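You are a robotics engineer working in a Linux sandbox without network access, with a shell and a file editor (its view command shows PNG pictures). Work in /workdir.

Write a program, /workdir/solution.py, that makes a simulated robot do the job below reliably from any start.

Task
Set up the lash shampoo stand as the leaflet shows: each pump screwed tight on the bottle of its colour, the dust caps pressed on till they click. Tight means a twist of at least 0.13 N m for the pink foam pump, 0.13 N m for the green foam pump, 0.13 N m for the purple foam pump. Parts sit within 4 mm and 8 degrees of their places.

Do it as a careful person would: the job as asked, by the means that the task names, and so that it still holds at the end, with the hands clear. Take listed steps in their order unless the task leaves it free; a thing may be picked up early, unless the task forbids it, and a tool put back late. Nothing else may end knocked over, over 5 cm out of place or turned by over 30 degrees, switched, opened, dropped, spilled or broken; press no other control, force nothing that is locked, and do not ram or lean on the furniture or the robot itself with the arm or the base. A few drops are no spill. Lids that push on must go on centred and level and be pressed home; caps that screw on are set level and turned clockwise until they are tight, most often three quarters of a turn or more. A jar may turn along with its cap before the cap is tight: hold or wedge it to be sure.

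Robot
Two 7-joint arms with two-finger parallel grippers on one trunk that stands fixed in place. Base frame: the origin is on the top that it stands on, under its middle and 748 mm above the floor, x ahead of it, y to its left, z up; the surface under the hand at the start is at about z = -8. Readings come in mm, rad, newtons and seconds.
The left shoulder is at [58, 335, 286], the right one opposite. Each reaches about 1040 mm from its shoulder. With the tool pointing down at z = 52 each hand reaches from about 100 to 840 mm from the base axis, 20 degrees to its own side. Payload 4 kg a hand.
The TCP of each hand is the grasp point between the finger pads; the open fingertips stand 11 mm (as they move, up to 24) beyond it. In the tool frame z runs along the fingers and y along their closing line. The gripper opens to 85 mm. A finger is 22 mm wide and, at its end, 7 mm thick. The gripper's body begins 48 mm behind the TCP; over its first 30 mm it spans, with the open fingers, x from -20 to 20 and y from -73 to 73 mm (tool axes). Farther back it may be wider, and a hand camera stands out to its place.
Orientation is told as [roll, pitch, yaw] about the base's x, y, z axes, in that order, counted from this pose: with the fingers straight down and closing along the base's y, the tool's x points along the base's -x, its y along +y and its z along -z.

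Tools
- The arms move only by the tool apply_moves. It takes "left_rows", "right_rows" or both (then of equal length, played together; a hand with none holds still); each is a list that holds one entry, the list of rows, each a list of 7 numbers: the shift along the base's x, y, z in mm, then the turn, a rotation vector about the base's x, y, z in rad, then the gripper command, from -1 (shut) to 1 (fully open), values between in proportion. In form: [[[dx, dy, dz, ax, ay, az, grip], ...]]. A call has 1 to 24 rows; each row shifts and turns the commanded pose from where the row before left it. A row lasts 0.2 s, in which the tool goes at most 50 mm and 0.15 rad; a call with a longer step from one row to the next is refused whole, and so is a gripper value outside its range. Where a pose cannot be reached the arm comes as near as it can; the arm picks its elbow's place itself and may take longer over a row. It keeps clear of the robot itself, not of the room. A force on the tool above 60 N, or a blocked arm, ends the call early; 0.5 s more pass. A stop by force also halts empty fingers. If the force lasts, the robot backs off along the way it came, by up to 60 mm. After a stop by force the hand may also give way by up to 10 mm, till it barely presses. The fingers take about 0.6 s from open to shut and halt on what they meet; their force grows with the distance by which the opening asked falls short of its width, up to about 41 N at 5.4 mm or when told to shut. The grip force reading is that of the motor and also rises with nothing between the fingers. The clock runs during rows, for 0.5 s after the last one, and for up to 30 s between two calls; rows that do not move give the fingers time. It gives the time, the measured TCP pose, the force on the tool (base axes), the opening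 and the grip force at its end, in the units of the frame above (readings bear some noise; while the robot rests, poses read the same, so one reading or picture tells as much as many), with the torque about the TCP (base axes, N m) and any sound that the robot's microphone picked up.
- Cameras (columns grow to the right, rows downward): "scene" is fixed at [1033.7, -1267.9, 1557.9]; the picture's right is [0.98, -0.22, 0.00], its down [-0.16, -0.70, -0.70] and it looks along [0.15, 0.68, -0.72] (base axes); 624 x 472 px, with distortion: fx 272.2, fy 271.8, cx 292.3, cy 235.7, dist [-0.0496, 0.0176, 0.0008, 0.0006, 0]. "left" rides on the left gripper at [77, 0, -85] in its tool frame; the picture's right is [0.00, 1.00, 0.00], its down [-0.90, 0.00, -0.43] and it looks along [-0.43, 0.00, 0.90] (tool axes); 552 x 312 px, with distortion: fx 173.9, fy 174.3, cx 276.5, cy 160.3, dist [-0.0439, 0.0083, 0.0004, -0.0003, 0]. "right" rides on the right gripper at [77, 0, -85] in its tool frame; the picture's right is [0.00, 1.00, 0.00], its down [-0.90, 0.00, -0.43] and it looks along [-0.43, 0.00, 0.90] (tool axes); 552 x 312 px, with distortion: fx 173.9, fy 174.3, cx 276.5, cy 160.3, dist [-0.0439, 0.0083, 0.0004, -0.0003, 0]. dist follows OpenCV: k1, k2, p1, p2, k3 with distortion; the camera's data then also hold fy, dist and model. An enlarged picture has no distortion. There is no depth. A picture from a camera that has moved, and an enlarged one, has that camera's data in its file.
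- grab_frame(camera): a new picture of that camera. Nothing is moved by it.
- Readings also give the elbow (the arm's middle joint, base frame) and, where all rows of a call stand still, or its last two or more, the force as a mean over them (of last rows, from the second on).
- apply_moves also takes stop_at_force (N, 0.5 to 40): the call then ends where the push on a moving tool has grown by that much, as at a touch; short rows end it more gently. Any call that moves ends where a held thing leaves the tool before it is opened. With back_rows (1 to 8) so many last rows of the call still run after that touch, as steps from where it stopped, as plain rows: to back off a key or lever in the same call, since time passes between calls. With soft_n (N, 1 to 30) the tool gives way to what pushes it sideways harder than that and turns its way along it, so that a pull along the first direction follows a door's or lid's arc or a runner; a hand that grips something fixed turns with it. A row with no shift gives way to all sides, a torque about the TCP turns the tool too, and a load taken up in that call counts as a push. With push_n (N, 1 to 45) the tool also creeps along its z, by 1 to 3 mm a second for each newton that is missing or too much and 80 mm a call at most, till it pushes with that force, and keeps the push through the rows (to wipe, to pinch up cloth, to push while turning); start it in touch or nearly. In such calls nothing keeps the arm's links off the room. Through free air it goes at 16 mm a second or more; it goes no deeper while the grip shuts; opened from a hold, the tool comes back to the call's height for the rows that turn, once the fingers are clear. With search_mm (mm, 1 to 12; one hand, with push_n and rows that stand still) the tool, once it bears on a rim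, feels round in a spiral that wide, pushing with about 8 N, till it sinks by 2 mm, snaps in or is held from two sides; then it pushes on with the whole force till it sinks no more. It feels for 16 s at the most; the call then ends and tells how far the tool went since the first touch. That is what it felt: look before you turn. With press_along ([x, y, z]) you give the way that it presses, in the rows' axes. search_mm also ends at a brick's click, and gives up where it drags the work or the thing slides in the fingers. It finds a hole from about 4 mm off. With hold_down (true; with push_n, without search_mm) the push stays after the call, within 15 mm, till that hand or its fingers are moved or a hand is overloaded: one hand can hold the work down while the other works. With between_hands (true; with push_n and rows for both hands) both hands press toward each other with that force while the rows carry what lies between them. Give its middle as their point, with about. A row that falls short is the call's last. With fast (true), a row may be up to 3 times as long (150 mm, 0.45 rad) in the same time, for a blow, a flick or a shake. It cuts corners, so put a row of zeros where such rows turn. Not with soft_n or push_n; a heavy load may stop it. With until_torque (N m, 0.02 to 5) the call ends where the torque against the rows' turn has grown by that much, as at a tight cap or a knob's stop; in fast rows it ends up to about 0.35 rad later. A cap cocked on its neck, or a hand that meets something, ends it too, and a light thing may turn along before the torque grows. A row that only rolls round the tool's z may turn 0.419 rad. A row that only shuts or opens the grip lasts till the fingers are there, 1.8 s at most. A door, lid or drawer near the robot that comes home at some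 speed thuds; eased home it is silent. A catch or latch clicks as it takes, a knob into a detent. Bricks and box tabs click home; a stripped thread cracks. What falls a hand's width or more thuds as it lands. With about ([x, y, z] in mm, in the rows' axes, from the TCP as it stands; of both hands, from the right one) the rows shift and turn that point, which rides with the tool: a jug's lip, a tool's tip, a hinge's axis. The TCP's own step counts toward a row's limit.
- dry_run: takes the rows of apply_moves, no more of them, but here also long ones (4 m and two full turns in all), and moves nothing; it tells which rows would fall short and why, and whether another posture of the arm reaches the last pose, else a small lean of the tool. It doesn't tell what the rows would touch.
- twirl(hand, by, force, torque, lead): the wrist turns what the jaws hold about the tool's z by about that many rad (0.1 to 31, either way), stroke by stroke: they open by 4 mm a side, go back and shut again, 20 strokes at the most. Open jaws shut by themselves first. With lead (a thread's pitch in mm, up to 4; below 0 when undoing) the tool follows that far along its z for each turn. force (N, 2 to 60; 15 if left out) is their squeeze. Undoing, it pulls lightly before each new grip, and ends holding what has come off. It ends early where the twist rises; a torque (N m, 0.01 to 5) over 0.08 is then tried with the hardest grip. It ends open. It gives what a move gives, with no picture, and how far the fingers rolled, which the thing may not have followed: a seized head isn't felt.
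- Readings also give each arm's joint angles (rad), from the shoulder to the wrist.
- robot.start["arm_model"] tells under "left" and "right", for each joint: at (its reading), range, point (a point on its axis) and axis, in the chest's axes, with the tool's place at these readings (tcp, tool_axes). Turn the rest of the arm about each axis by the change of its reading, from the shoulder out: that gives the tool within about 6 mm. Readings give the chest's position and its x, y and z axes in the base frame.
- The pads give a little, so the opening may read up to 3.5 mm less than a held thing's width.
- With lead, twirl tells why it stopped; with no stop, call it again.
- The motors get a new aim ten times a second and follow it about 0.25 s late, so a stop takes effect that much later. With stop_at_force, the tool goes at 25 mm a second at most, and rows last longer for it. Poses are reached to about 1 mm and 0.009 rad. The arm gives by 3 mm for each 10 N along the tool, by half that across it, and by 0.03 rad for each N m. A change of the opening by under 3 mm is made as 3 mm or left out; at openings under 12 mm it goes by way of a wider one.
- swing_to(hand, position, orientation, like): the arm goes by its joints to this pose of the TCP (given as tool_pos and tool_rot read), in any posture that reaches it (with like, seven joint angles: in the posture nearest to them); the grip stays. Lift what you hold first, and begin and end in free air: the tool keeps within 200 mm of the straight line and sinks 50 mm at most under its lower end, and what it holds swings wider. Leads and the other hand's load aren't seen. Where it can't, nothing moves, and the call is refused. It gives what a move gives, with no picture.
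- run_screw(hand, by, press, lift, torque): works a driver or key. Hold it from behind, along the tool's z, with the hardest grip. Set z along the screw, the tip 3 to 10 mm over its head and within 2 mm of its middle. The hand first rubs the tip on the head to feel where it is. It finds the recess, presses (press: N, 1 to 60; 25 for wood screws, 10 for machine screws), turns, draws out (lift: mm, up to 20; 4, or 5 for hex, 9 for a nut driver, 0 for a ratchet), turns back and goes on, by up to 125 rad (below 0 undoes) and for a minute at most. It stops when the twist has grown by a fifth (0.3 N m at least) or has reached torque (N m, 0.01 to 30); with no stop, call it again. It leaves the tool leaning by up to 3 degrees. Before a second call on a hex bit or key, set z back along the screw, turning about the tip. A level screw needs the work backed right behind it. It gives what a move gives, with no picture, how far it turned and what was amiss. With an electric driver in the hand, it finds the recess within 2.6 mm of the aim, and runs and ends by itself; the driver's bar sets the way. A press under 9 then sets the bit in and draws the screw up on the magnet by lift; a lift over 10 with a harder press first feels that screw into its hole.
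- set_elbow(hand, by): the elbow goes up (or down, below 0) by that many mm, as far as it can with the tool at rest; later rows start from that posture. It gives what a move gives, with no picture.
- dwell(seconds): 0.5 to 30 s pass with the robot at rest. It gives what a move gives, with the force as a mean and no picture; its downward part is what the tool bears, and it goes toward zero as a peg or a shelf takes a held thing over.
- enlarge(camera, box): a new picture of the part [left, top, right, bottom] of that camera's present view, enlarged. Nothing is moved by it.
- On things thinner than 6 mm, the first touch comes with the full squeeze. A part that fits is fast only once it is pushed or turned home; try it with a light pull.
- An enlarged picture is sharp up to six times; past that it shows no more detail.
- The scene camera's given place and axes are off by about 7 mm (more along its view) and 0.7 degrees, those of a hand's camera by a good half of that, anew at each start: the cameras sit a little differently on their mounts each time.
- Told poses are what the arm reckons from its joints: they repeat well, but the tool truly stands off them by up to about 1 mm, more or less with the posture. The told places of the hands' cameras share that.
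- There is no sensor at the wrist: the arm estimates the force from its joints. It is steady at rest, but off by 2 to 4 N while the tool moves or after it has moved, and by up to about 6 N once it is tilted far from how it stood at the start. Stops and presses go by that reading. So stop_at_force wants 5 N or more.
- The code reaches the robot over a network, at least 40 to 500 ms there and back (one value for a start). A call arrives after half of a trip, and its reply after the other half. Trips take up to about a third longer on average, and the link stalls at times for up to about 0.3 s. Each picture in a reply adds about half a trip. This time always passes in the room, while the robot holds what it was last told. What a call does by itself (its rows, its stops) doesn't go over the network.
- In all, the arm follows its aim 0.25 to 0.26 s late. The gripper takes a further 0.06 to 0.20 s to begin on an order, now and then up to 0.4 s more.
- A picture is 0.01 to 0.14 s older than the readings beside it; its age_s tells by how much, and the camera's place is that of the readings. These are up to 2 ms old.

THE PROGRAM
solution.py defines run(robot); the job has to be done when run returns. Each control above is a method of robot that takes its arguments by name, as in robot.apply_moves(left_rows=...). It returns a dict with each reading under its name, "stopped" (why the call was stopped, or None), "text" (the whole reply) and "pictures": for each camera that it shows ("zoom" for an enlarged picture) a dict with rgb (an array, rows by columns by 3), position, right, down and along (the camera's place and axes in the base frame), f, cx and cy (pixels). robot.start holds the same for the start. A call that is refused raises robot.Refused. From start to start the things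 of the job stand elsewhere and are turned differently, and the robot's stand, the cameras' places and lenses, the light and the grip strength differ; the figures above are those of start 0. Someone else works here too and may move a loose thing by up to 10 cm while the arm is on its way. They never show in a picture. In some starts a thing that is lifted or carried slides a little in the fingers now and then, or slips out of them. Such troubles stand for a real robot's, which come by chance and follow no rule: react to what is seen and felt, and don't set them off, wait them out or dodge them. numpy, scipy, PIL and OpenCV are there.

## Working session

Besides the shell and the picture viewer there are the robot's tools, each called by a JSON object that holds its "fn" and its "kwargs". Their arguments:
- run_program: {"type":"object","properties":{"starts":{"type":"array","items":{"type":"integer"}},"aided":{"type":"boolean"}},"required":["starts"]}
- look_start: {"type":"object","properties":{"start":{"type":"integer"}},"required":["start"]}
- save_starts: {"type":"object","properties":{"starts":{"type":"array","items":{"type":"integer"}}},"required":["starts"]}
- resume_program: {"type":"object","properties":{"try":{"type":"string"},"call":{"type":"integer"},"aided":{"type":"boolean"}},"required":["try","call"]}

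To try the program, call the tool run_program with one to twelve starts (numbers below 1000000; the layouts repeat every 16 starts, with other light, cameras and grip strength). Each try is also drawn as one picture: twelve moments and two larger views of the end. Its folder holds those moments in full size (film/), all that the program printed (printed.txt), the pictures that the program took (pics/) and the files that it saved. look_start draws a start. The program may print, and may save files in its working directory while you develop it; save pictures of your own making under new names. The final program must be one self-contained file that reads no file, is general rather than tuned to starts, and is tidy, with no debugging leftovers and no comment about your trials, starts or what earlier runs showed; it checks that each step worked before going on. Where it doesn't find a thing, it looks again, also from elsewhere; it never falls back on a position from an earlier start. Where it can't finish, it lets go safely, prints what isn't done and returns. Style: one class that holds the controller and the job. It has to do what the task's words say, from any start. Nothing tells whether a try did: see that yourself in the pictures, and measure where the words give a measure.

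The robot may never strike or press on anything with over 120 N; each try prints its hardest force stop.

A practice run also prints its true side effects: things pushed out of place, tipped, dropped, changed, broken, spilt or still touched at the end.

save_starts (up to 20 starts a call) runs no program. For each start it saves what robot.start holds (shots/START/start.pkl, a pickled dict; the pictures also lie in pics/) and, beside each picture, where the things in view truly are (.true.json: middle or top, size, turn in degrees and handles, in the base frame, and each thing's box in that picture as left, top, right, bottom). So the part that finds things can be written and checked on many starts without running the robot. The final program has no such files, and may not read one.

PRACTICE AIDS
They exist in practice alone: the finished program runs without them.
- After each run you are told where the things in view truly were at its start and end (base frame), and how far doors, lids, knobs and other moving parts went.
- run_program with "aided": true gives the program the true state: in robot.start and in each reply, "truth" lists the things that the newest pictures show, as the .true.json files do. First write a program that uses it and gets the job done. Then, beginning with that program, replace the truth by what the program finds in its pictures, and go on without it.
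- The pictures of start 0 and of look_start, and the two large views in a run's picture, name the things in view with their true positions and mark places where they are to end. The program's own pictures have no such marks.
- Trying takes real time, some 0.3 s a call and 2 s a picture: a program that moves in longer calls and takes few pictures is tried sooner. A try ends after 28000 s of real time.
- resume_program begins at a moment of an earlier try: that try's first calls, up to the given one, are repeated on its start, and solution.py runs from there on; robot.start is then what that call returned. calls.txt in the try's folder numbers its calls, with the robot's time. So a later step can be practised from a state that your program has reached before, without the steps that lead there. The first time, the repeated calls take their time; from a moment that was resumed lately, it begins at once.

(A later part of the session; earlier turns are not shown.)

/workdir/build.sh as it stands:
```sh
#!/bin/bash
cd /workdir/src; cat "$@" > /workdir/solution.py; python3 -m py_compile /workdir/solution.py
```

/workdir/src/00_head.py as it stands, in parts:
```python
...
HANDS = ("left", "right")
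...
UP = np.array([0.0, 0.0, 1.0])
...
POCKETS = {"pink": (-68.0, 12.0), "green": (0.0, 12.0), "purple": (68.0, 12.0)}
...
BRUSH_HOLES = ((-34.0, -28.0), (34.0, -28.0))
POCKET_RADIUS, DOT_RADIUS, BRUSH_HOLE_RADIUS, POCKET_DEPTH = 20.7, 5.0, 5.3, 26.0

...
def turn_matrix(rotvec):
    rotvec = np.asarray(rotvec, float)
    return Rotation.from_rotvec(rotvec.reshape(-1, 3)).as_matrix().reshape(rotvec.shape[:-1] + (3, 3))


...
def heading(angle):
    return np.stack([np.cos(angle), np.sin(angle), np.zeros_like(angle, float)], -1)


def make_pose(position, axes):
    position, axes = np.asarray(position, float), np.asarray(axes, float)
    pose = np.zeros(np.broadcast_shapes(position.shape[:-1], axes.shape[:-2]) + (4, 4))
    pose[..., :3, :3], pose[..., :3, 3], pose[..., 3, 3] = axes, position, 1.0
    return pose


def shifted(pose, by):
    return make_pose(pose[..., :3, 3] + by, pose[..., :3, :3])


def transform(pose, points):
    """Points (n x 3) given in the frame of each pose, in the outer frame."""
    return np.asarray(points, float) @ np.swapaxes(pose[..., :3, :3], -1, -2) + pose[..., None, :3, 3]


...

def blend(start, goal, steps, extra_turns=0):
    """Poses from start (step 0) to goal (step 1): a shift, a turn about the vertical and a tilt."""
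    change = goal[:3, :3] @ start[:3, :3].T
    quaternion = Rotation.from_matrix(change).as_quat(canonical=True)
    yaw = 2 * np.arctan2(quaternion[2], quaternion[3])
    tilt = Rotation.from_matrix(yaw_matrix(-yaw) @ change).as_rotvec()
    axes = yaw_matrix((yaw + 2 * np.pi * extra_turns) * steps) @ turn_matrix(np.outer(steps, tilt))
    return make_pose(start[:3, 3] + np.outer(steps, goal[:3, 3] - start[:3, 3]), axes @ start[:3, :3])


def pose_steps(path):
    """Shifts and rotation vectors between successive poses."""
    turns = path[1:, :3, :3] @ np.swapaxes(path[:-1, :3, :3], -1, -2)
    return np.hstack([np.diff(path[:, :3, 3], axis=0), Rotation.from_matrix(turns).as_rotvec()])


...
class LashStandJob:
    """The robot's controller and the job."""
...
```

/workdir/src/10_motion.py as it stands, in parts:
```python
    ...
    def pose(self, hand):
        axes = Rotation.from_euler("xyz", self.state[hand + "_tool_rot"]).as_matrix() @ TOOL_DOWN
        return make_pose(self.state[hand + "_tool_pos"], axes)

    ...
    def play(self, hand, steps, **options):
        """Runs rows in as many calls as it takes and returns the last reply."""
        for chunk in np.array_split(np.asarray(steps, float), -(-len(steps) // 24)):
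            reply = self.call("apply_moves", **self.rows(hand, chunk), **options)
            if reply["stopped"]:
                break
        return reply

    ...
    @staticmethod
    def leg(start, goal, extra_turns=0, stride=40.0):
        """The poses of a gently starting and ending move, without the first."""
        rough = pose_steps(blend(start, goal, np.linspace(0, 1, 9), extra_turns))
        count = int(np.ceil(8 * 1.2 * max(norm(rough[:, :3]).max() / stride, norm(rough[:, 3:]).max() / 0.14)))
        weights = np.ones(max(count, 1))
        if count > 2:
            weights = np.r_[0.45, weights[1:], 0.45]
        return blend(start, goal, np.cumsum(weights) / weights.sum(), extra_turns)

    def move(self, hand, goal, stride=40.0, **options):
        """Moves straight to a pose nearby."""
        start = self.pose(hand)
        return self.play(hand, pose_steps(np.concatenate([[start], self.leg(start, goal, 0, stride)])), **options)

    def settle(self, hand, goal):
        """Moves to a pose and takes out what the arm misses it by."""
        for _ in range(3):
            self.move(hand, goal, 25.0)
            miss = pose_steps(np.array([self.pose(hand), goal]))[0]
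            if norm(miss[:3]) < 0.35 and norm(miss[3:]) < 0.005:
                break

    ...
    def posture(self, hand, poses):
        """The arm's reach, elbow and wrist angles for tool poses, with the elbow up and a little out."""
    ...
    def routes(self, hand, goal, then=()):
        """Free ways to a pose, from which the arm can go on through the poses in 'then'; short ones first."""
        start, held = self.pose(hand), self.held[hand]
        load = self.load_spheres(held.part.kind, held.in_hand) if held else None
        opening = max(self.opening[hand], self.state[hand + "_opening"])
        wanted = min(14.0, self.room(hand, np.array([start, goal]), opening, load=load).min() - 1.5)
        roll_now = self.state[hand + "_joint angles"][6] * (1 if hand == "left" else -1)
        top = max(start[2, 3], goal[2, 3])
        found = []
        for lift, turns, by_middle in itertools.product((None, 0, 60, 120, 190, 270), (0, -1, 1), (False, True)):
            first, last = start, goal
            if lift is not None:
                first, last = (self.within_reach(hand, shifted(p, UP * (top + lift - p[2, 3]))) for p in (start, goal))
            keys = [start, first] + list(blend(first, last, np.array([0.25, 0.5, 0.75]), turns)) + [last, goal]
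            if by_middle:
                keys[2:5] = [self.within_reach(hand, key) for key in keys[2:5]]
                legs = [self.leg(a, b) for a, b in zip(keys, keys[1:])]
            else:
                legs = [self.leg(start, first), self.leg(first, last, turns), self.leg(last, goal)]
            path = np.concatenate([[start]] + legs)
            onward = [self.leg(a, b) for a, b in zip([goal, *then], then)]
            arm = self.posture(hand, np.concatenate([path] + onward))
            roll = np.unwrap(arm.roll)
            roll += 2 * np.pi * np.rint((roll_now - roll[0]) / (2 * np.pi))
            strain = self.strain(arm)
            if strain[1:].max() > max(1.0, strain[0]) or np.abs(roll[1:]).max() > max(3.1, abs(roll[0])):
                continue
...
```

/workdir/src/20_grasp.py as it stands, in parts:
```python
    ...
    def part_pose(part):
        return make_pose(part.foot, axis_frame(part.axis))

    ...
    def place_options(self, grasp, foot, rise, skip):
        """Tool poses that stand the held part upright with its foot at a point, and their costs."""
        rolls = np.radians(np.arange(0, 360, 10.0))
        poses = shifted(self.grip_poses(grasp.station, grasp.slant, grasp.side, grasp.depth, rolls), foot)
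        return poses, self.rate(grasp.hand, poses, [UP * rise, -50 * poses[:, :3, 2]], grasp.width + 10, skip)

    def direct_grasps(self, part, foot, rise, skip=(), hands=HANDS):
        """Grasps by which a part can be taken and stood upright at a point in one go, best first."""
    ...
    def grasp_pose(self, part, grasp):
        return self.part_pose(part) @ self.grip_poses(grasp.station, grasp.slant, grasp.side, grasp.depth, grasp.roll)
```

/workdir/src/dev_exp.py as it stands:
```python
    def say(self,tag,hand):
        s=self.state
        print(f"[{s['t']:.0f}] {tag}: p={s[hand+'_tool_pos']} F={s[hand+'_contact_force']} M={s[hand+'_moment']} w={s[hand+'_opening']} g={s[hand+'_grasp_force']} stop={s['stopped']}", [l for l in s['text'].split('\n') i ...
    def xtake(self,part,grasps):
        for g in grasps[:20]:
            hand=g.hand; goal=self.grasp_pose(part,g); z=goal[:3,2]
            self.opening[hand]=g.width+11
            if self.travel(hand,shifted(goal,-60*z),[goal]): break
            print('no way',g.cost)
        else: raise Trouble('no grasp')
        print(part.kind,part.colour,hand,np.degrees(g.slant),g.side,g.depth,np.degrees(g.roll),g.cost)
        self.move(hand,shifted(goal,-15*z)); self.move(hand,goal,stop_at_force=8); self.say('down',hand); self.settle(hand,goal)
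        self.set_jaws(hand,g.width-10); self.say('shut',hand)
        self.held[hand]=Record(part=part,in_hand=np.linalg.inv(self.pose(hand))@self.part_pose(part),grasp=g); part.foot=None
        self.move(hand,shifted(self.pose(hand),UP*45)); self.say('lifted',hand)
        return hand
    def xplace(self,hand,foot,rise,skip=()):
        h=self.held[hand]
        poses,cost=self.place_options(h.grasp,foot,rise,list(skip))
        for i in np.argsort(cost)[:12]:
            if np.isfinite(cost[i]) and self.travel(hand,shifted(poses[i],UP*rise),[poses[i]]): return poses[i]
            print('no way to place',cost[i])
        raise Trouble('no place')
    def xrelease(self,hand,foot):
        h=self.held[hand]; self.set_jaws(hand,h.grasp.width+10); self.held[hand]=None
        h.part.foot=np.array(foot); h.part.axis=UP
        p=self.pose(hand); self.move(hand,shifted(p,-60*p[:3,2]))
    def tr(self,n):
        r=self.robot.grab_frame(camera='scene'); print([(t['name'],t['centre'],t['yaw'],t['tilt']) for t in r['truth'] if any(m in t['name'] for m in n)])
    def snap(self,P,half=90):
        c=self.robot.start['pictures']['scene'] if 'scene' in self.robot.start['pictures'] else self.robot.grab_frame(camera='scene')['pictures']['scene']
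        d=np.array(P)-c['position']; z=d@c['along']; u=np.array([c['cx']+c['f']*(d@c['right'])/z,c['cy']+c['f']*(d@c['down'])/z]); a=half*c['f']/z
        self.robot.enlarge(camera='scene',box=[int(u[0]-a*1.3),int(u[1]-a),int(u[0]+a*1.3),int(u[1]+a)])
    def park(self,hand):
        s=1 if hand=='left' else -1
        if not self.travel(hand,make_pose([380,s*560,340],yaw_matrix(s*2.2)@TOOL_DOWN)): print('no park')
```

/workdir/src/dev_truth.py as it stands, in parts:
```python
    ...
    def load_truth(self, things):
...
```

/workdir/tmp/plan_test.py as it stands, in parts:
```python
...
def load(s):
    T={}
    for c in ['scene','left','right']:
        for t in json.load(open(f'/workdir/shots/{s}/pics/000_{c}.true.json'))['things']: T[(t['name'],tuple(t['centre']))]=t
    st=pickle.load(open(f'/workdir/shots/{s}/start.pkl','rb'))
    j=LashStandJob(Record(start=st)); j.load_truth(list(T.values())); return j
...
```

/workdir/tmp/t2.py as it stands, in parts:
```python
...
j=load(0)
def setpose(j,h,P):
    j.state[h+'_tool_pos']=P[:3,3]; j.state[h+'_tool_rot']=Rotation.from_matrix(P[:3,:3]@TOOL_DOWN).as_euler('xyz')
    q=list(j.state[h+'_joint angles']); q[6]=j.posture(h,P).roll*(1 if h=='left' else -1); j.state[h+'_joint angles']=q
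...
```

```bash
cd /workdir; cat >> tmp/t2.py <<'E'
print('-----')
p=[p for p in j.parts if p.kind=='pump' and p.colour=='pink'][0]; b=[p for p in j.parts if p.kind=='bottle' and p.colour=='pink'][0]
foot=b.foot+UP*24; g=j.direct_grasps(p,foot,85)[0]; P=j.grasp_pose(p,g)
j.held['left']=Record(part=p,in_hand=np.linalg.inv(P)@j.part_pose(p),grasp=g); p.foot=None; j.opening['left']=27; j.state['left_opening']=37
setpose(j,'left',shifted(P,UP*45))
poses,c=j.place_options(g,foot,85,[]); i=np.argmin(c); goal=shifted(poses[i],UP*85); print(goal)
for turns in(0,-1,1):
    path=blend(j.pose('left'),goal,np.linspace(0,1,13),turns); a=j.posture('left',shifted(path,UP*60))
    print(turns); print(np.array([a.reach,a.twist,a.bend,np.unwrap(a.roll)]))
E
python3 tmp/t2.py | sed -n '/-----/,$p'
```

```text
-----
[[ -0.2   -0.34   0.92 426.27]
 [ -0.07   0.94   0.33   8.03]
 [ -0.98   0.    -0.21 187.83]
 [  0.     0.     0.     1.  ]]
0
[[693.57 659.91 619.35 572.89 522.21 469.86 419.53 376.43 347.19 338.14 352.07 386.18 434.24]
 [  0.66   0.59   0.55   0.55   0.63   0.87   1.31   1.7    1.83   1.8    1.69   1.57   1.47]
 [  1.31   1.17   1.02   0.84   0.66   0.52   0.47   0.6    0.84   1.11   1.36   1.57   1.76]
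 [ -2.25  -2.43  -2.62  -2.84  -3.12  -3.55  -4.2   -4.82  -5.23  -5.5   -5.68  -5.8   -5.86]]
-1
[[693.57 636.94 625.59 651.4  694.33 734.86 759.73 761.87 738.78 691.08 621.43 533.96 434.24]
 [  0.66   0.5    0.21   0.02  -0.02   0.04   0.22   0.51   0.84   0.91   1.05   1.24   1.47]
 [  1.31   1.     0.99   1.24   1.63   2.16   2.33   2.42   2.43   2.16   1.98   1.84   1.76]
 [ -2.25  -1.87  -1.29  -0.8   -0.46  -0.18   0.14   0.5    0.86   0.8    0.73   0.61   0.42]]
1
[[693.57 697.9  686.64 685.   708.8  744.78 759.73 722.51 617.44 450.72 268.72 248.86 434.24]
 [  0.66   0.6    0.59   0.61   0.59   0.53   0.22  -0.17  -0.45  -0.94  -2.59   2.21   1.47]
 [  1.31   1.44   1.46   1.55   1.81   2.2    2.33   2.13   1.5    0.85   0.7    1.42   1.76]
 [ -2.25  -2.88  -3.59  -4.3   -4.92  -5.43  -6.15  -6.84  -7.17  -7.13  -6.06  -5.94  -5.86]]
```

```bash
cd /workdir; python3 - <<'E'
import re
s=open('src/00_head.py').read()
a=s.index('def blend('); b=s.index('def pose_steps')
s=s[:a]+'''def blend(start, goal, steps, extra_turns=0, by_roll=False):
    """Poses from start (step 0) to goal (step 1): a shift, a tilt, and a turn about either the
    vertical, which keeps a load upright, or the fingers, which spares the wrist."""
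    pivot = start[:3, 2] if by_roll else UP
    change = goal[:3, :3] @ start[:3, :3].T
    quaternion = Rotation.from_matrix(change).as_quat(canonical=True)
    angle = 2 * np.arctan2(quaternion[:3] @ pivot, quaternion[3])
    turn = turn_matrix(np.outer(steps, pivot * (angle + 2 * np.pi * extra_turns)))
    undo = turn_matrix(-angle * pivot)
    tilt = turn_matrix(np.outer(steps, Rotation.from_matrix(change @ undo if by_roll else undo @ change).as_rotvec()))
    axes = (tilt @ turn if by_roll else turn @ tilt) @ start[:3, :3]
    return make_pose(start[:3, 3] + np.outer(steps, goal[:3, 3] - start[:3, 3]), axes)


'''+s[b:]
s=s.replace('20.7, 5.0, 5.3, 26.0','20.7, 5.0, 5.3, 24.5')
open('src/00_head.py','w').write(s)
s=open('src/10_motion.py').read()
s=s.replace("def leg(start, goal, extra_turns=0, stride=40.0):","def leg(start, goal, extra_turns=0, by_roll=False, stride=40.0):")
s=s.replace("np.linspace(0, 1, 9), extra_turns))","np.linspace(0, 1, 9), extra_turns, by_roll))").replace("weights.sum(), extra_turns)","weights.sum(), extra_turns, by_roll)").replace("self.leg(start, goal, 0, stride)","self.leg(start, goal, stride=stride)")
s=s.replace("""        found = []
        for lift, turns, by_middle in itertools.product((None, 0, 60, 120, 190, 270), (0, -1, 1), (False, True)):
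""","""        keep_upright = held is not None and held.part.kind == "bottle" and held.upright
        found = []
        for lift, turns, by_roll, by_middle in itertools.product(
                (None, 0, 60, 120, 190, 270), (0, -1, 1), (not keep_upright,), (False, True)):
""").replace("0.75]), turns))","0.75]), turns, by_roll))").replace("self.leg(first, last, turns)","self.leg(first, last, turns, by_roll)").replace("legs = [self.leg(a, b) for a, b in zip(keys, keys[1:])]","legs = [self.leg(a, b, 0, by_roll) for a, b in zip(keys, keys[1:])]")
open('src/10_motion.py','w').write(s)
s=open('src/dev_exp.py').read()
s=s.replace("grasp=g); part.foot","grasp=g,upright=part.axis[2]>.9); part.foot")
s=s.replace("""[l for l in s['text'].split('\\n') if not l.startswith(('left_','right_','t:','chest','left joints','right joints'))])""","""[l[:170] for l in s['text'].split('\\n') if not l.startswith(('left_','right_','t:','chest','left joints','right joints'))])""").replace(" stop={s['stopped']}","")
open('src/dev_exp.py','w').write(s)
import json
T={}
for c in ['scene','left','right']:
    for t in json.load(open(f'shots/0/pics/000_{c}.true.json'))['things']: t.pop('box',0); T[(t['name'],tuple(t['centre']))]=t
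open('src/x0.py','w').write('\nT0='+repr([t for t in T.values() if 'shirt' not in t['name']])+'''
def setup(robot):
    np.set_printoptions(precision=1,suppress=True)
    j=LashStandJob(robot); j.load_truth(T0)
    for h in HANDS: j.opening[h]=j.state[h+'_opening']
    for p in j.parts:
        if p.kind=='pump':
            c=p.foot+57.5*p.axis; p.axis=-heading(np.radians(dict(green=42,pink=111,purple=157)[p.colour])); p.foot=c-57.5*p.axis
        if p.kind=='bottle': p.foot=transform(j.stand,[(*POCKETS[p.colour],-24.5)])[0]
    return j
''')
E
cat > src/x1.py <<'E'

def run(robot):
    j=setup(robot)
    goal=j.pose('right')
    for d in ([5,0,0],[0.5,0,0],[0.5,0,0],[0.5,0,0],[0.5,0,0],[0,0,0],[-.5,0,0],[-.5,0,0],[-.5,0,0],[-.5,0,0],[0,0,0],[0,.5,0],[0,.5,0],[0,0,.5],[0,0,.5]):
        j.play('right',[[*d,0,0,0]]); print(d,j.state['right_tool_pos'],j.state['right_tool_rot'])
    j.park('right')
    for col in('pink',):
        p=[p for p in j.parts if p.kind=='pump' and p.colour==col][0]; b=[p for p in j.parts if p.kind=='bottle' and p.colour==col][0]
        foot=b.foot+UP*24
        h=j.xtake(p,j.direct_grasps(p,foot,85,hands=['left']))
        goal=j.xplace(h,foot,85)
        j.robot.grab_frame(camera=h); j.snap(b.foot+UP*120)
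        j.settle(h,shifted(goal,UP*40)); j.move(h,shifted(goal,-UP*12),stop_at_force=6); j.say('in',h); print('height',j.pose(h)[2,3]-goal[2,3])
        j.robot.grab_frame(camera=h); j.snap(b.foot+UP*90)
        j.xrelease(h,foot); j.robot.grab_frame(camera=h); j.snap(b.foot+UP*90)
        j.tr(['pink','stand'])
E
./build.sh 00_head.py 10_motion.py 20_grasp.py dev_truth.py dev_exp.py x0.py x1.py; sed -n 54,58p runs/009_start0/calls.txt
```

```text
54 72.9 s apply_moves
55 73.9 s apply_moves
56 74.9 s apply_moves
57 75.1 s grab_frame
58 75.4 s dry_run
```

{"fn": "resume_program", "kwargs": {"try": "009_start0", "call": 56, "aided": true}}

```text
start 0: the program crashed; ended at 108 s after 29 calls; force stops 0; side effects: none; picture: runs/010_start0/film.png
truly, at the start (base frame, mm): foamer stand middle [460.0, -53.0, 8.0], turned -64.0 degrees; pink foamer bottle middle [366.0, -166.0, 45.0], turned 146.0 degrees; green foamer bottle middle [418.0, -305.0, 45.0], turned 46.0 degrees; purple foamer bottle middle [239.0, -175.0, 45.0], turned -148.0 degrees; cleansing brush middle [252.0, -246.0, 47.0], turned 49.0 degrees; cleansing brush middle [305.0, -185.0, 47.0], turned 49.0 degrees; pink foam pump middle [783.0, 386.0, 10.0], turned -159.0 degrees; clear dust cap middle [645.0, 1.0, 9.0], turned 4.0 degrees; green foam pump middle [546.0, 381.0, 10.0], turned -48.0 degrees; clear dust cap middle [742.0, 120.0, 15.0], turned 68.0 degrees; purple foam pump middle [641.0, 204.0, 16.0], turned -23.0 degrees; clear dust cap middle [781.0, 159.0, 15.0], turned 126.0 degrees; pump tray middle [673.0, 182.0, 33.0], turned 48.0 degrees; bottle tray middle [324.0, -255.0, 7.0], turned 49.0 degrees; lash shampoo stand leaflet middle [253.0, 150.0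, 124.0], turned 43.0 degrees; pink staff t-shirt middle [344.0, 597.0, 40.0], its own corners (two of the hem, then the upper outer ends) [[420.0, 541.0, 0.0], [324.0, 590.0, -2.0], [490.0, 640.0, 8.0], [356.0, 507.0, -2.0]], the middle of its top edge [283.0, 695.0, 1.0], 12% lying open
truly, at the end (base frame, mm): foamer stand middle [460.0, -53.0, 8.0], turned -64.0 degrees; pink foamer bottle middle [442.0, 14.0, 47.0], turned 150.0 degrees; green foamer bottle middle [471.0, -48.0, 47.0], turned 31.0 degrees; purple foamer bottle middle [500.0, -109.0, 47.0], turned 72.0 degrees; cleansing brush middle [252.0, -246.0, 47.0], turned 49.0 degrees; pink foam pump middle [826.0, 240.0, 21.0], turned -143.0 degrees; clear dust cap middle [645.0, 1.0, 9.0], turned 4.0 degrees; green foam pump middle [546.0, 381.0, 10.0], turned -48.0 degrees; clear dust cap middle [742.0, 120.0, 15.0], turned 68.0 degrees; purple foam pump middle [641.0, 204.0, 16.0], turned -12.0 degrees; clear dust cap middle [781.0, 159.0, 15.0], turned 126.0 degrees; pump tray middle [673.0, 182.0, 33.0], turned 48.0 degrees; rose blush compact lid middle [924.0, 540.0, 127.0], turned to -0.0 degrees (shut 0.0, open 105.0); rose blush compact middle [924.0, 540.0, 118.0], turned 44.0 degrees; nude eye palette lid middle [1001.0, 495.0, 168.0], turned to 105.0 degrees (shut 0.0, open 105.0); blonde brow powder case lid middle [820.0, 633.0, 124.0], turned to -0.0 degrees (shut 0.0, open 105.0)
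truly, parts that move: blonde brow powder case lid turns from 0 (shut) to 105 (open) degrees: -0 at the start, -0 to -0 on the way, -0 at the end; rose blush compact lid turns from 0 (shut) to 105 (open) degrees: -0 at the start, -0 to -0 on the way, -0 at the end; nude eye palette lid turns from 0 (shut) to 105 (open) degrees: 105 at the start, 105 to 105 on the way, 105 at the end
[5, 0, 0] [530.1, -137.4, 140.4] [0.002, -0.597, 2.272]
[0.5, 0, 0] [530.0, -137.3, 140.1] [0.002, -0.597, 2.272]
[0.5, 0, 0] [530.0, -137.3, 140.2] [0.0, -0.597, 2.272]
[0.5, 0, 0] [531.2, -137.7, 139.5] [0.002, -0.597, 2.272]
[0.5, 0, 0] [531.1, -137.6, 139.5] [0.0, -0.597, 2.272]
[0, 0, 0] [531.2, -137.6, 139.6] [0.0, -0.597, 2.272]
[-0.5, 0, 0] [531.2, -137.6, 139.5] [0.0, -0.597, 2.272]
[-0.5, 0, 0] [531.1, -137.6, 139.6] [0.0, -0.597, 2.272]
[-0.5, 0, 0] [530.3, -137.3, 139.5] [0.0, -0.597, 2.272]
[-0.5, 0, 0] [530.4, -137.4, 139.6] [0.0, -0.597, 2.272]
[0, 0, 0] [530.4, -137.4, 139.5] [0.0, -0.597, 2.272]
[0, 0.5, 0] [530.4, -137.4, 139.5] [0.0, -0.597, 2.272]
[0, 0.5, 0] [529.4, -136.0, 139.4] [0.0, -0.597, 2.272]
[0, 0, 0.5] [529.4, -136.2, 140.6] [0.0, -0.597, 2.272]
[0, 0, 0.5] [529.5, -136.2, 140.6] [0.0, -0.597, 2.272]
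pump pink left 78.0 -1 16.0 14.999999999999998 6.968193334655945
[101] down: p=[788.3, 362.0, 26.0] F=[1.4, 0.9, -0.2] M=[-0.12, 0.19, 0.17] w=48.4 g=0.1 []
[104] shut: p=[788.2, 362.6, 25.0] F=[-0.5, 1.7, -0.1] M=[-0.31, -0.23, 0.11] w=36.9 g=33.9 []
[105] lifted: p=[787.4, 363.4, 69.5] F=[0.3, 0.8, -1.3] M=[-0.11, -0.06, 0.28] w=36.9 g=33.6 []
Traceback (most recent call last):
  File "solution.py", line 526, in run
    goal=j.xplace(h,foot,85)
  File "solution.py", line 488, in xplace
    if np.isfinite(cost[i]) and self.travel(hand,shifted(poses[i],UP*rise),[poses[i]]): return poses[i]
                                ~~~~~~~~~~~^^^^^^^^^^^^^^^^^^^^^^^^^^^^^^^^^^^^^^^^^^^
  File "solution.py", line 344, in travel
    raise Trouble(f"the {hand} arm was stopped on its way: {self.state['stopped']}")
<run_path>.Trouble: the left arm was stopped on its way: stopped in row 12 (left hand): the held thing left the tool; the commanded pose is now the measured one
```

```bash
cd /workdir; cat > src/x1.py <<'E'

def run(robot):
    j=setup(robot)
    j.park('right')
    for col in('green',):
        p=[p for p in j.parts if p.kind=='pump' and p.colour==col][0]; b=[p for p in j.parts if p.kind=='bottle' and p.colour==col][0]
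        foot=b.foot+UP*24
        h=j.xtake(p,[g for g in j.direct_grasps(p,foot,85,hands=['left']) if g.depth<12])
        j.robot.grab_frame(camera=h)
        goal=j.xplace(h,foot,85)
        j.robot.grab_frame(camera=h); j.snap(b.foot+UP*120)
        j.settle(h,shifted(goal,UP*40)); j.move(h,shifted(goal,-UP*12),stop_at_force=6); j.say('in',h); print('height',j.pose(h)[2,3]-goal[2,3])
        j.robot.grab_frame(camera=h); j.snap(b.foot+UP*90)
        j.xrelease(h,foot); j.robot.grab_frame(camera=h); j.snap(b.foot+UP*90)
        j.tr(['green','stand'])
E
./build.sh 00_head.py 10_motion.py 20_grasp.py dev_truth.py dev_exp.py x0.py x1.py; python3 mont.py tmp/m2.png 4 0.7 runs/010_start0/film/{08,09,10,11}*
```

```text
(no output)
```

{"fn": "resume_program", "kwargs": {"try": "009_start0", "call": 56, "aided": true}}

```text
start 0: the program crashed; ended at 94 s after 14 calls; force stops 0; side effects: none; picture: runs/011_start0/film.png
truly, at the start (base frame, mm): foamer stand middle [460.0, -53.0, 8.0], turned -64.0 degrees; pink foamer bottle middle [366.0, -166.0, 45.0], turned 146.0 degrees; green foamer bottle middle [418.0, -305.0, 45.0], turned 46.0 degrees; purple foamer bottle middle [239.0, -175.0, 45.0], turned -148.0 degrees; cleansing brush middle [252.0, -246.0, 47.0], turned 49.0 degrees; cleansing brush middle [305.0, -185.0, 47.0], turned 49.0 degrees; pink foam pump middle [783.0, 386.0, 10.0], turned -159.0 degrees; clear dust cap middle [645.0, 1.0, 9.0], turned 4.0 degrees; green foam pump middle [546.0, 381.0, 10.0], turned -48.0 degrees; clear dust cap middle [742.0, 120.0, 15.0], turned 68.0 degrees; purple foam pump middle [641.0, 204.0, 16.0], turned -23.0 degrees; clear dust cap middle [781.0, 159.0, 15.0], turned 126.0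 degrees; pump tray middle [673.0, 182.0, 33.0], turned 48.0 degrees; bottle tray middle [324.0, -255.0, 7.0], turned 49.0 degrees; lash shampoo stand leaflet middle [253.0, 150.0, 124.0], turned 43.0 degrees; pink staff t-shirt middle [344.0, 597.0, 40.0], its own corners (two of the hem, then the upper outer ends) [[420.0, 541.0, 0.0], [324.0, 590.0, -2.0], [490.0, 640.0, 8.0], [356.0, 507.0, -2.0]], the middle of its top edge [283.0, 695.0, 1.0], 12% lying open
truly, at the end (base frame, mm): foamer stand middle [460.0, -53.0, 8.0], turned -64.0 degrees; pink foamer bottle middle [442.0, 14.0, 47.0], turned 150.0 degrees; green foamer bottle middle [471.0, -48.0, 47.0], turned 31.0 degrees; purple foamer bottle middle [500.0, -109.0, 47.0], turned 72.0 degrees; cleansing brush middle [252.0, -246.0, 47.0], turned 49.0 degrees; pink foam pump middle [783.0, 386.0, 10.0], turned -159.0 degrees; green foam pump middle [470.0, 266.0, 14.0], turned 126.0 degrees; purple foam pump middle [641.0, 204.0, 16.0], turned -23.0 degrees; pump tray middle [673.0, 182.0, 33.0], turned 48.0 degrees; lash shampoo stand leaflet middle [253.0, 150.0, 124.0], turned 43.0 degrees; pink staff t-shirt middle [344.0, 597.0, 40.0], its own corners (two of the hem, then the upper outer ends) [[420.0, 541.0, 0.0], [324.0, 590.0, -2.0], [490.0, 640.0, 8.0], [356.0, 507.0, -2.0]], the middle of its top edge [283.0, 695.0, 1.0], 12% lying open; linen tub middle [353.0, 620.0, 34.0], turned 48.0 degrees
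truly, parts that move: blonde brow powder case lid turns from 0 (shut) to 105 (open) degrees: -0 at the start, -0 to -0 on the way, -0 at the end
pump green left 78.0 -1 11.0 0.0 5.551164983256845
[86] down: p=[529.7, 366.8, 21.1] F=[1.1, 0.5, 1.0] M=[-0.12, 0.21, 0.19] w=48.4 g=0.1 []
[89] shut: p=[529.4, 365.8, 21.1] F=[1.4, -0.1, -0.6] M=[-0.01, 0.21, 0.2] w=36.3 g=33.2 []
[90] lifted: p=[529.3, 365.7, 66.4] F=[0.3, 1.0, -0.8] M=[-0.17, 0.12, -0.03] w=36.3 g=32.7 []
Traceback (most recent call last):
  File "solution.py", line 524, in run
    goal=j.xplace(h,foot,85)
  File "solution.py", line 488, in xplace
    if np.isfinite(cost[i]) and self.travel(hand,shifted(poses[i],UP*rise),[poses[i]]): return poses[i]
                                ~~~~~~~~~~~^^^^^^^^^^^^^^^^^^^^^^^^^^^^^^^^^^^^^^^^^^^
  File "solution.py", line 344, in travel
    raise Trouble(f"the {hand} arm was stopped on its way: {self.state['stopped']}")
<run_path>.Trouble: the left arm was stopped on its way: stopped in row 13 (left hand): the held thing left the tool; the commanded pose is now the measured one
```

```bash
cd /workdir && ls && wc -l src/* && cat src/00_head.py
```

```text
__pycache__
base.py
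build.sh
exp.py
mont.py
pics
runs
shots
solution.py
src
start0
tmp
  160 src/00_head.py
  187 src/10_motion.py
   82 src/20_grasp.py
   36 src/dev_exp.py
   38 src/dev_truth.py
   11 src/x0.py
   15 src/x1.py
  529 total
"""Sets up the lash shampoo stand in the leaflet's order: bottles, pumps, dust caps, brushes.

Lengths are in mm, angles in rad. Poses are 4 x 4 matrices in the base frame. Every loose part
is a body of revolution, given by its foot point and its axis; a "station" is a distance from
the foot along that axis.
"""
import itertools
from types import SimpleNamespace as Record

import cv2
import numpy as np
from scipy import ndimage
from scipy.optimize import least_squares
from scipy.spatial.transform import Rotation

HANDS = ("left", "right")
COLOURS = ("pink", "green", "purple")
UP = np.array([0.0, 0.0, 1.0])
TOOL_DOWN = np.diag([-1.0, 1.0, -1.0])
UPPER_ARM, FOREARM, WRIST_TO_TCP = 420.8, 314.3, 309.5

# The stand, in a frame on the middle of its top.
STAND_SIZE = np.array([210.0, 90.0, 32.0])
POCKETS = {"pink": (-68.0, 12.0), "green": (0.0, 12.0), "purple": (68.0, 12.0)}
DOTS = {colour: (x, -26.0) for colour, (x, _) in POCKETS.items()}
BRUSH_HOLES = ((-34.0, -28.0), (34.0, -28.0))
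POCKET_RADIUS, DOT_RADIUS, BRUSH_HOLE_RADIUS, POCKET_DEPTH = 20.7, 5.0, 5.3, 24.5

# The trays, in a frame on the table under their middle.
TRAY_SIZE, TRAY_FLOOR, TRAY_RIM = np.array([250.0, 280.0]), 6.0, 12.0
RACK_SIZE, RACK_Y, RACK_HOLES = np.array([226.0, 46.0, 82.0]), 75.0, (-74.0, 0.0, 74.0)
SOCKETS, SOCKET_RADIUS, SOCKET_HEIGHT = ((-40.0, 60.0), (40.0, 60.0)), 10.0, 30.0

# Each kind of part as a stack of cylinders: first station, last station, radius.
SHAPES = {
    "bottle": ((0, 80, 20.0), (80, 95, 15.0)),
    "pump": ((0, 52, 2.1), (52, 68, 10.0), (68, 86.5, 18.5), (86.5, 93.5, 14.6), (93.5, 115, 13.0)),
    "cap": ((0, 34, 17.5),),
    "brush": ((0, 78, 5.0), (78, 98, 7.5)),
}
# Where the pads may take each kind: station, width there, reluctance.
HOLDS = {
    "bottle": ((62.0, 40.0, 0.0),),
    "pump": ((77.5, 37.0, 0.0), (109.0, 20.5, 3.0)),
    "cap": ((21.0, 35.0, 0.0),),
    "brush": ((62.0, 10.0, 0.0),),
}


class Trouble(Exception):
    """A step did not work out."""


def unit(v):
    v = np.asarray(v, float)
    return v / np.maximum(np.linalg.norm(v, axis=-1, keepdims=True), 1e-9)


def norm(v):
    return np.linalg.norm(v, axis=-1)


def turn_matrix(rotvec):
    rotvec = np.asarray(rotvec, float)
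    return Rotation.from_rotvec(rotvec.reshape(-1, 3)).as_matrix().reshape(rotvec.shape[:-1] + (3, 3))


def yaw_matrix(angle):
    return turn_matrix(np.multiply.outer(angle, UP))


def heading(angle):
    return np.stack([np.cos(angle), np.sin(angle), np.zeros_like(angle, float)], -1)


def make_pose(position, axes):
    position, axes = np.asarray(position, float), np.asarray(axes, float)
    pose = np.zeros(np.broadcast_shapes(position.shape[:-1], axes.shape[:-2]) + (4, 4))
    pose[..., :3, :3], pose[..., :3, 3], pose[..., 3, 3] = axes, position, 1.0
    return pose


def shifted(pose, by):
    return make_pose(pose[..., :3, 3] + by, pose[..., :3, :3])


def transform(pose, points):
    """Points (n x 3) given in the frame of each pose, in the outer frame."""
    return np.asarray(points, float) @ np.swapaxes(pose[..., :3, :3], -1, -2) + pose[..., None, :3, 3]


def axis_frame(axis):
    """Axes whose z is the given one and whose x is as near to straight up as it can be."""
    x = UP - axis * axis[2] if abs(axis[2]) < 0.95 else np.array([1.0, 0, 0]) - axis * axis[0]
    x = unit(x)
    return np.stack([x, np.cross(axis, x), axis], -1)


def blend(start, goal, steps, extra_turns=0, by_roll=False):
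    """Poses from start (step 0) to goal (step 1): a shift, a tilt, and a turn about either the
    vertical, which keeps a load upright, or the fingers, which spares the wrist."""
    pivot = start[:3, 2] if by_roll else UP
    change = goal[:3, :3] @ start[:3, :3].T
    quaternion = Rotation.from_matrix(change).as_quat(canonical=True)
    angle = 2 * np.arctan2(quaternion[:3] @ pivot, quaternion[3])
    turn = turn_matrix(np.outer(steps, pivot * (angle + 2 * np.pi * extra_turns)))
    undo = turn_matrix(-angle * pivot)
    tilt = turn_matrix(np.outer(steps, Rotation.from_matrix(change @ undo if by_roll else undo @ change).as_rotvec()))
    axes = (tilt @ turn if by_roll else turn @ tilt) @ start[:3, :3]
    return make_pose(start[:3, 3] + np.outer(steps, goal[:3, 3] - start[:3, 3]), axes)


def pose_steps(path):
    """Shifts and rotation vectors between successive poses."""
    turns = path[1:, :3, :3] @ np.swapaxes(path[:-1, :3, :3], -1, -2)
    return np.hstack([np.diff(path[:, :3, 3], axis=0), Rotation.from_matrix(turns).as_rotvec()])


def fingertip(opening):
    """How far the fingertips stand beyond the TCP."""
    return np.sqrt(57.0 ** 2 - (opening / 2 - 5.8) ** 2) - 32.6


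def hand_spheres(opening):
    """Spheres (x, y, z, radius) in the tool frame that cover the fingers, hand, camera and wrist."""
    half, tip = opening / 2, fingertip(opening)
    finger = [(x, half + 3.5, tip - back, 3.6) for x in (-8, 0, 8) for back in (3, 11)]
    finger += [(x, half + 6, tip - back, 6.5) for x in (-5, 5) for back in (20, 31)]
    finger += [(x, half + 11, tip - 45, 13) for x in (-7, 7)]
    finger += [(0, (half + 78) / 2, tip - 60, 14), (0, 53 + opening / 8, -68, 13), (0, 24, -72, 24)]
    body = [(0, 0, -70, 22), (0, 0, -102, 42), (-42, 0, -100, 24), (80, 0, -90, 20), (56, 0, -106, 16),
            (64, -28, -135, 24), (64, 0, -135, 24), (64, 28, -135, 24), (48, 0, -165, 24)]
    body += [(0, 0, z, 44) for z in (-140, -180, -220, -260)] + [(0, 0, -305, 54)]
    return np.array(finger + [(x, -y, z, r) for x, y, z, r in finger] + body, float)


def part_spheres(kind):
    """Spheres (x, y, z, radius) in a part's own frame that roughly fill it."""
    spheres = []
    for first, last, radius in SHAPES[kind]:
        inset = min(radius, (last - first) / 2)
        count = int((last - first - 2 * inset) / 10) + 2
        spheres += [(0, 0, s, radius) for s in np.unique(np.linspace(first + inset, last - inset, count))]
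    return np.array(spheres, float)


class LashStandJob:
    """The robot's controller and the job."""

    def __init__(self, robot):
        self.robot = robot
        self.state = dict(robot.start)
        self.opening = {hand: 85.0 for hand in HANDS}
        self.held = {hand: None for hand in HANDS}
        self.table = 0.0
        self.stand = None
        self.fixtures = []
        self.parts = []
        self.field = None
```

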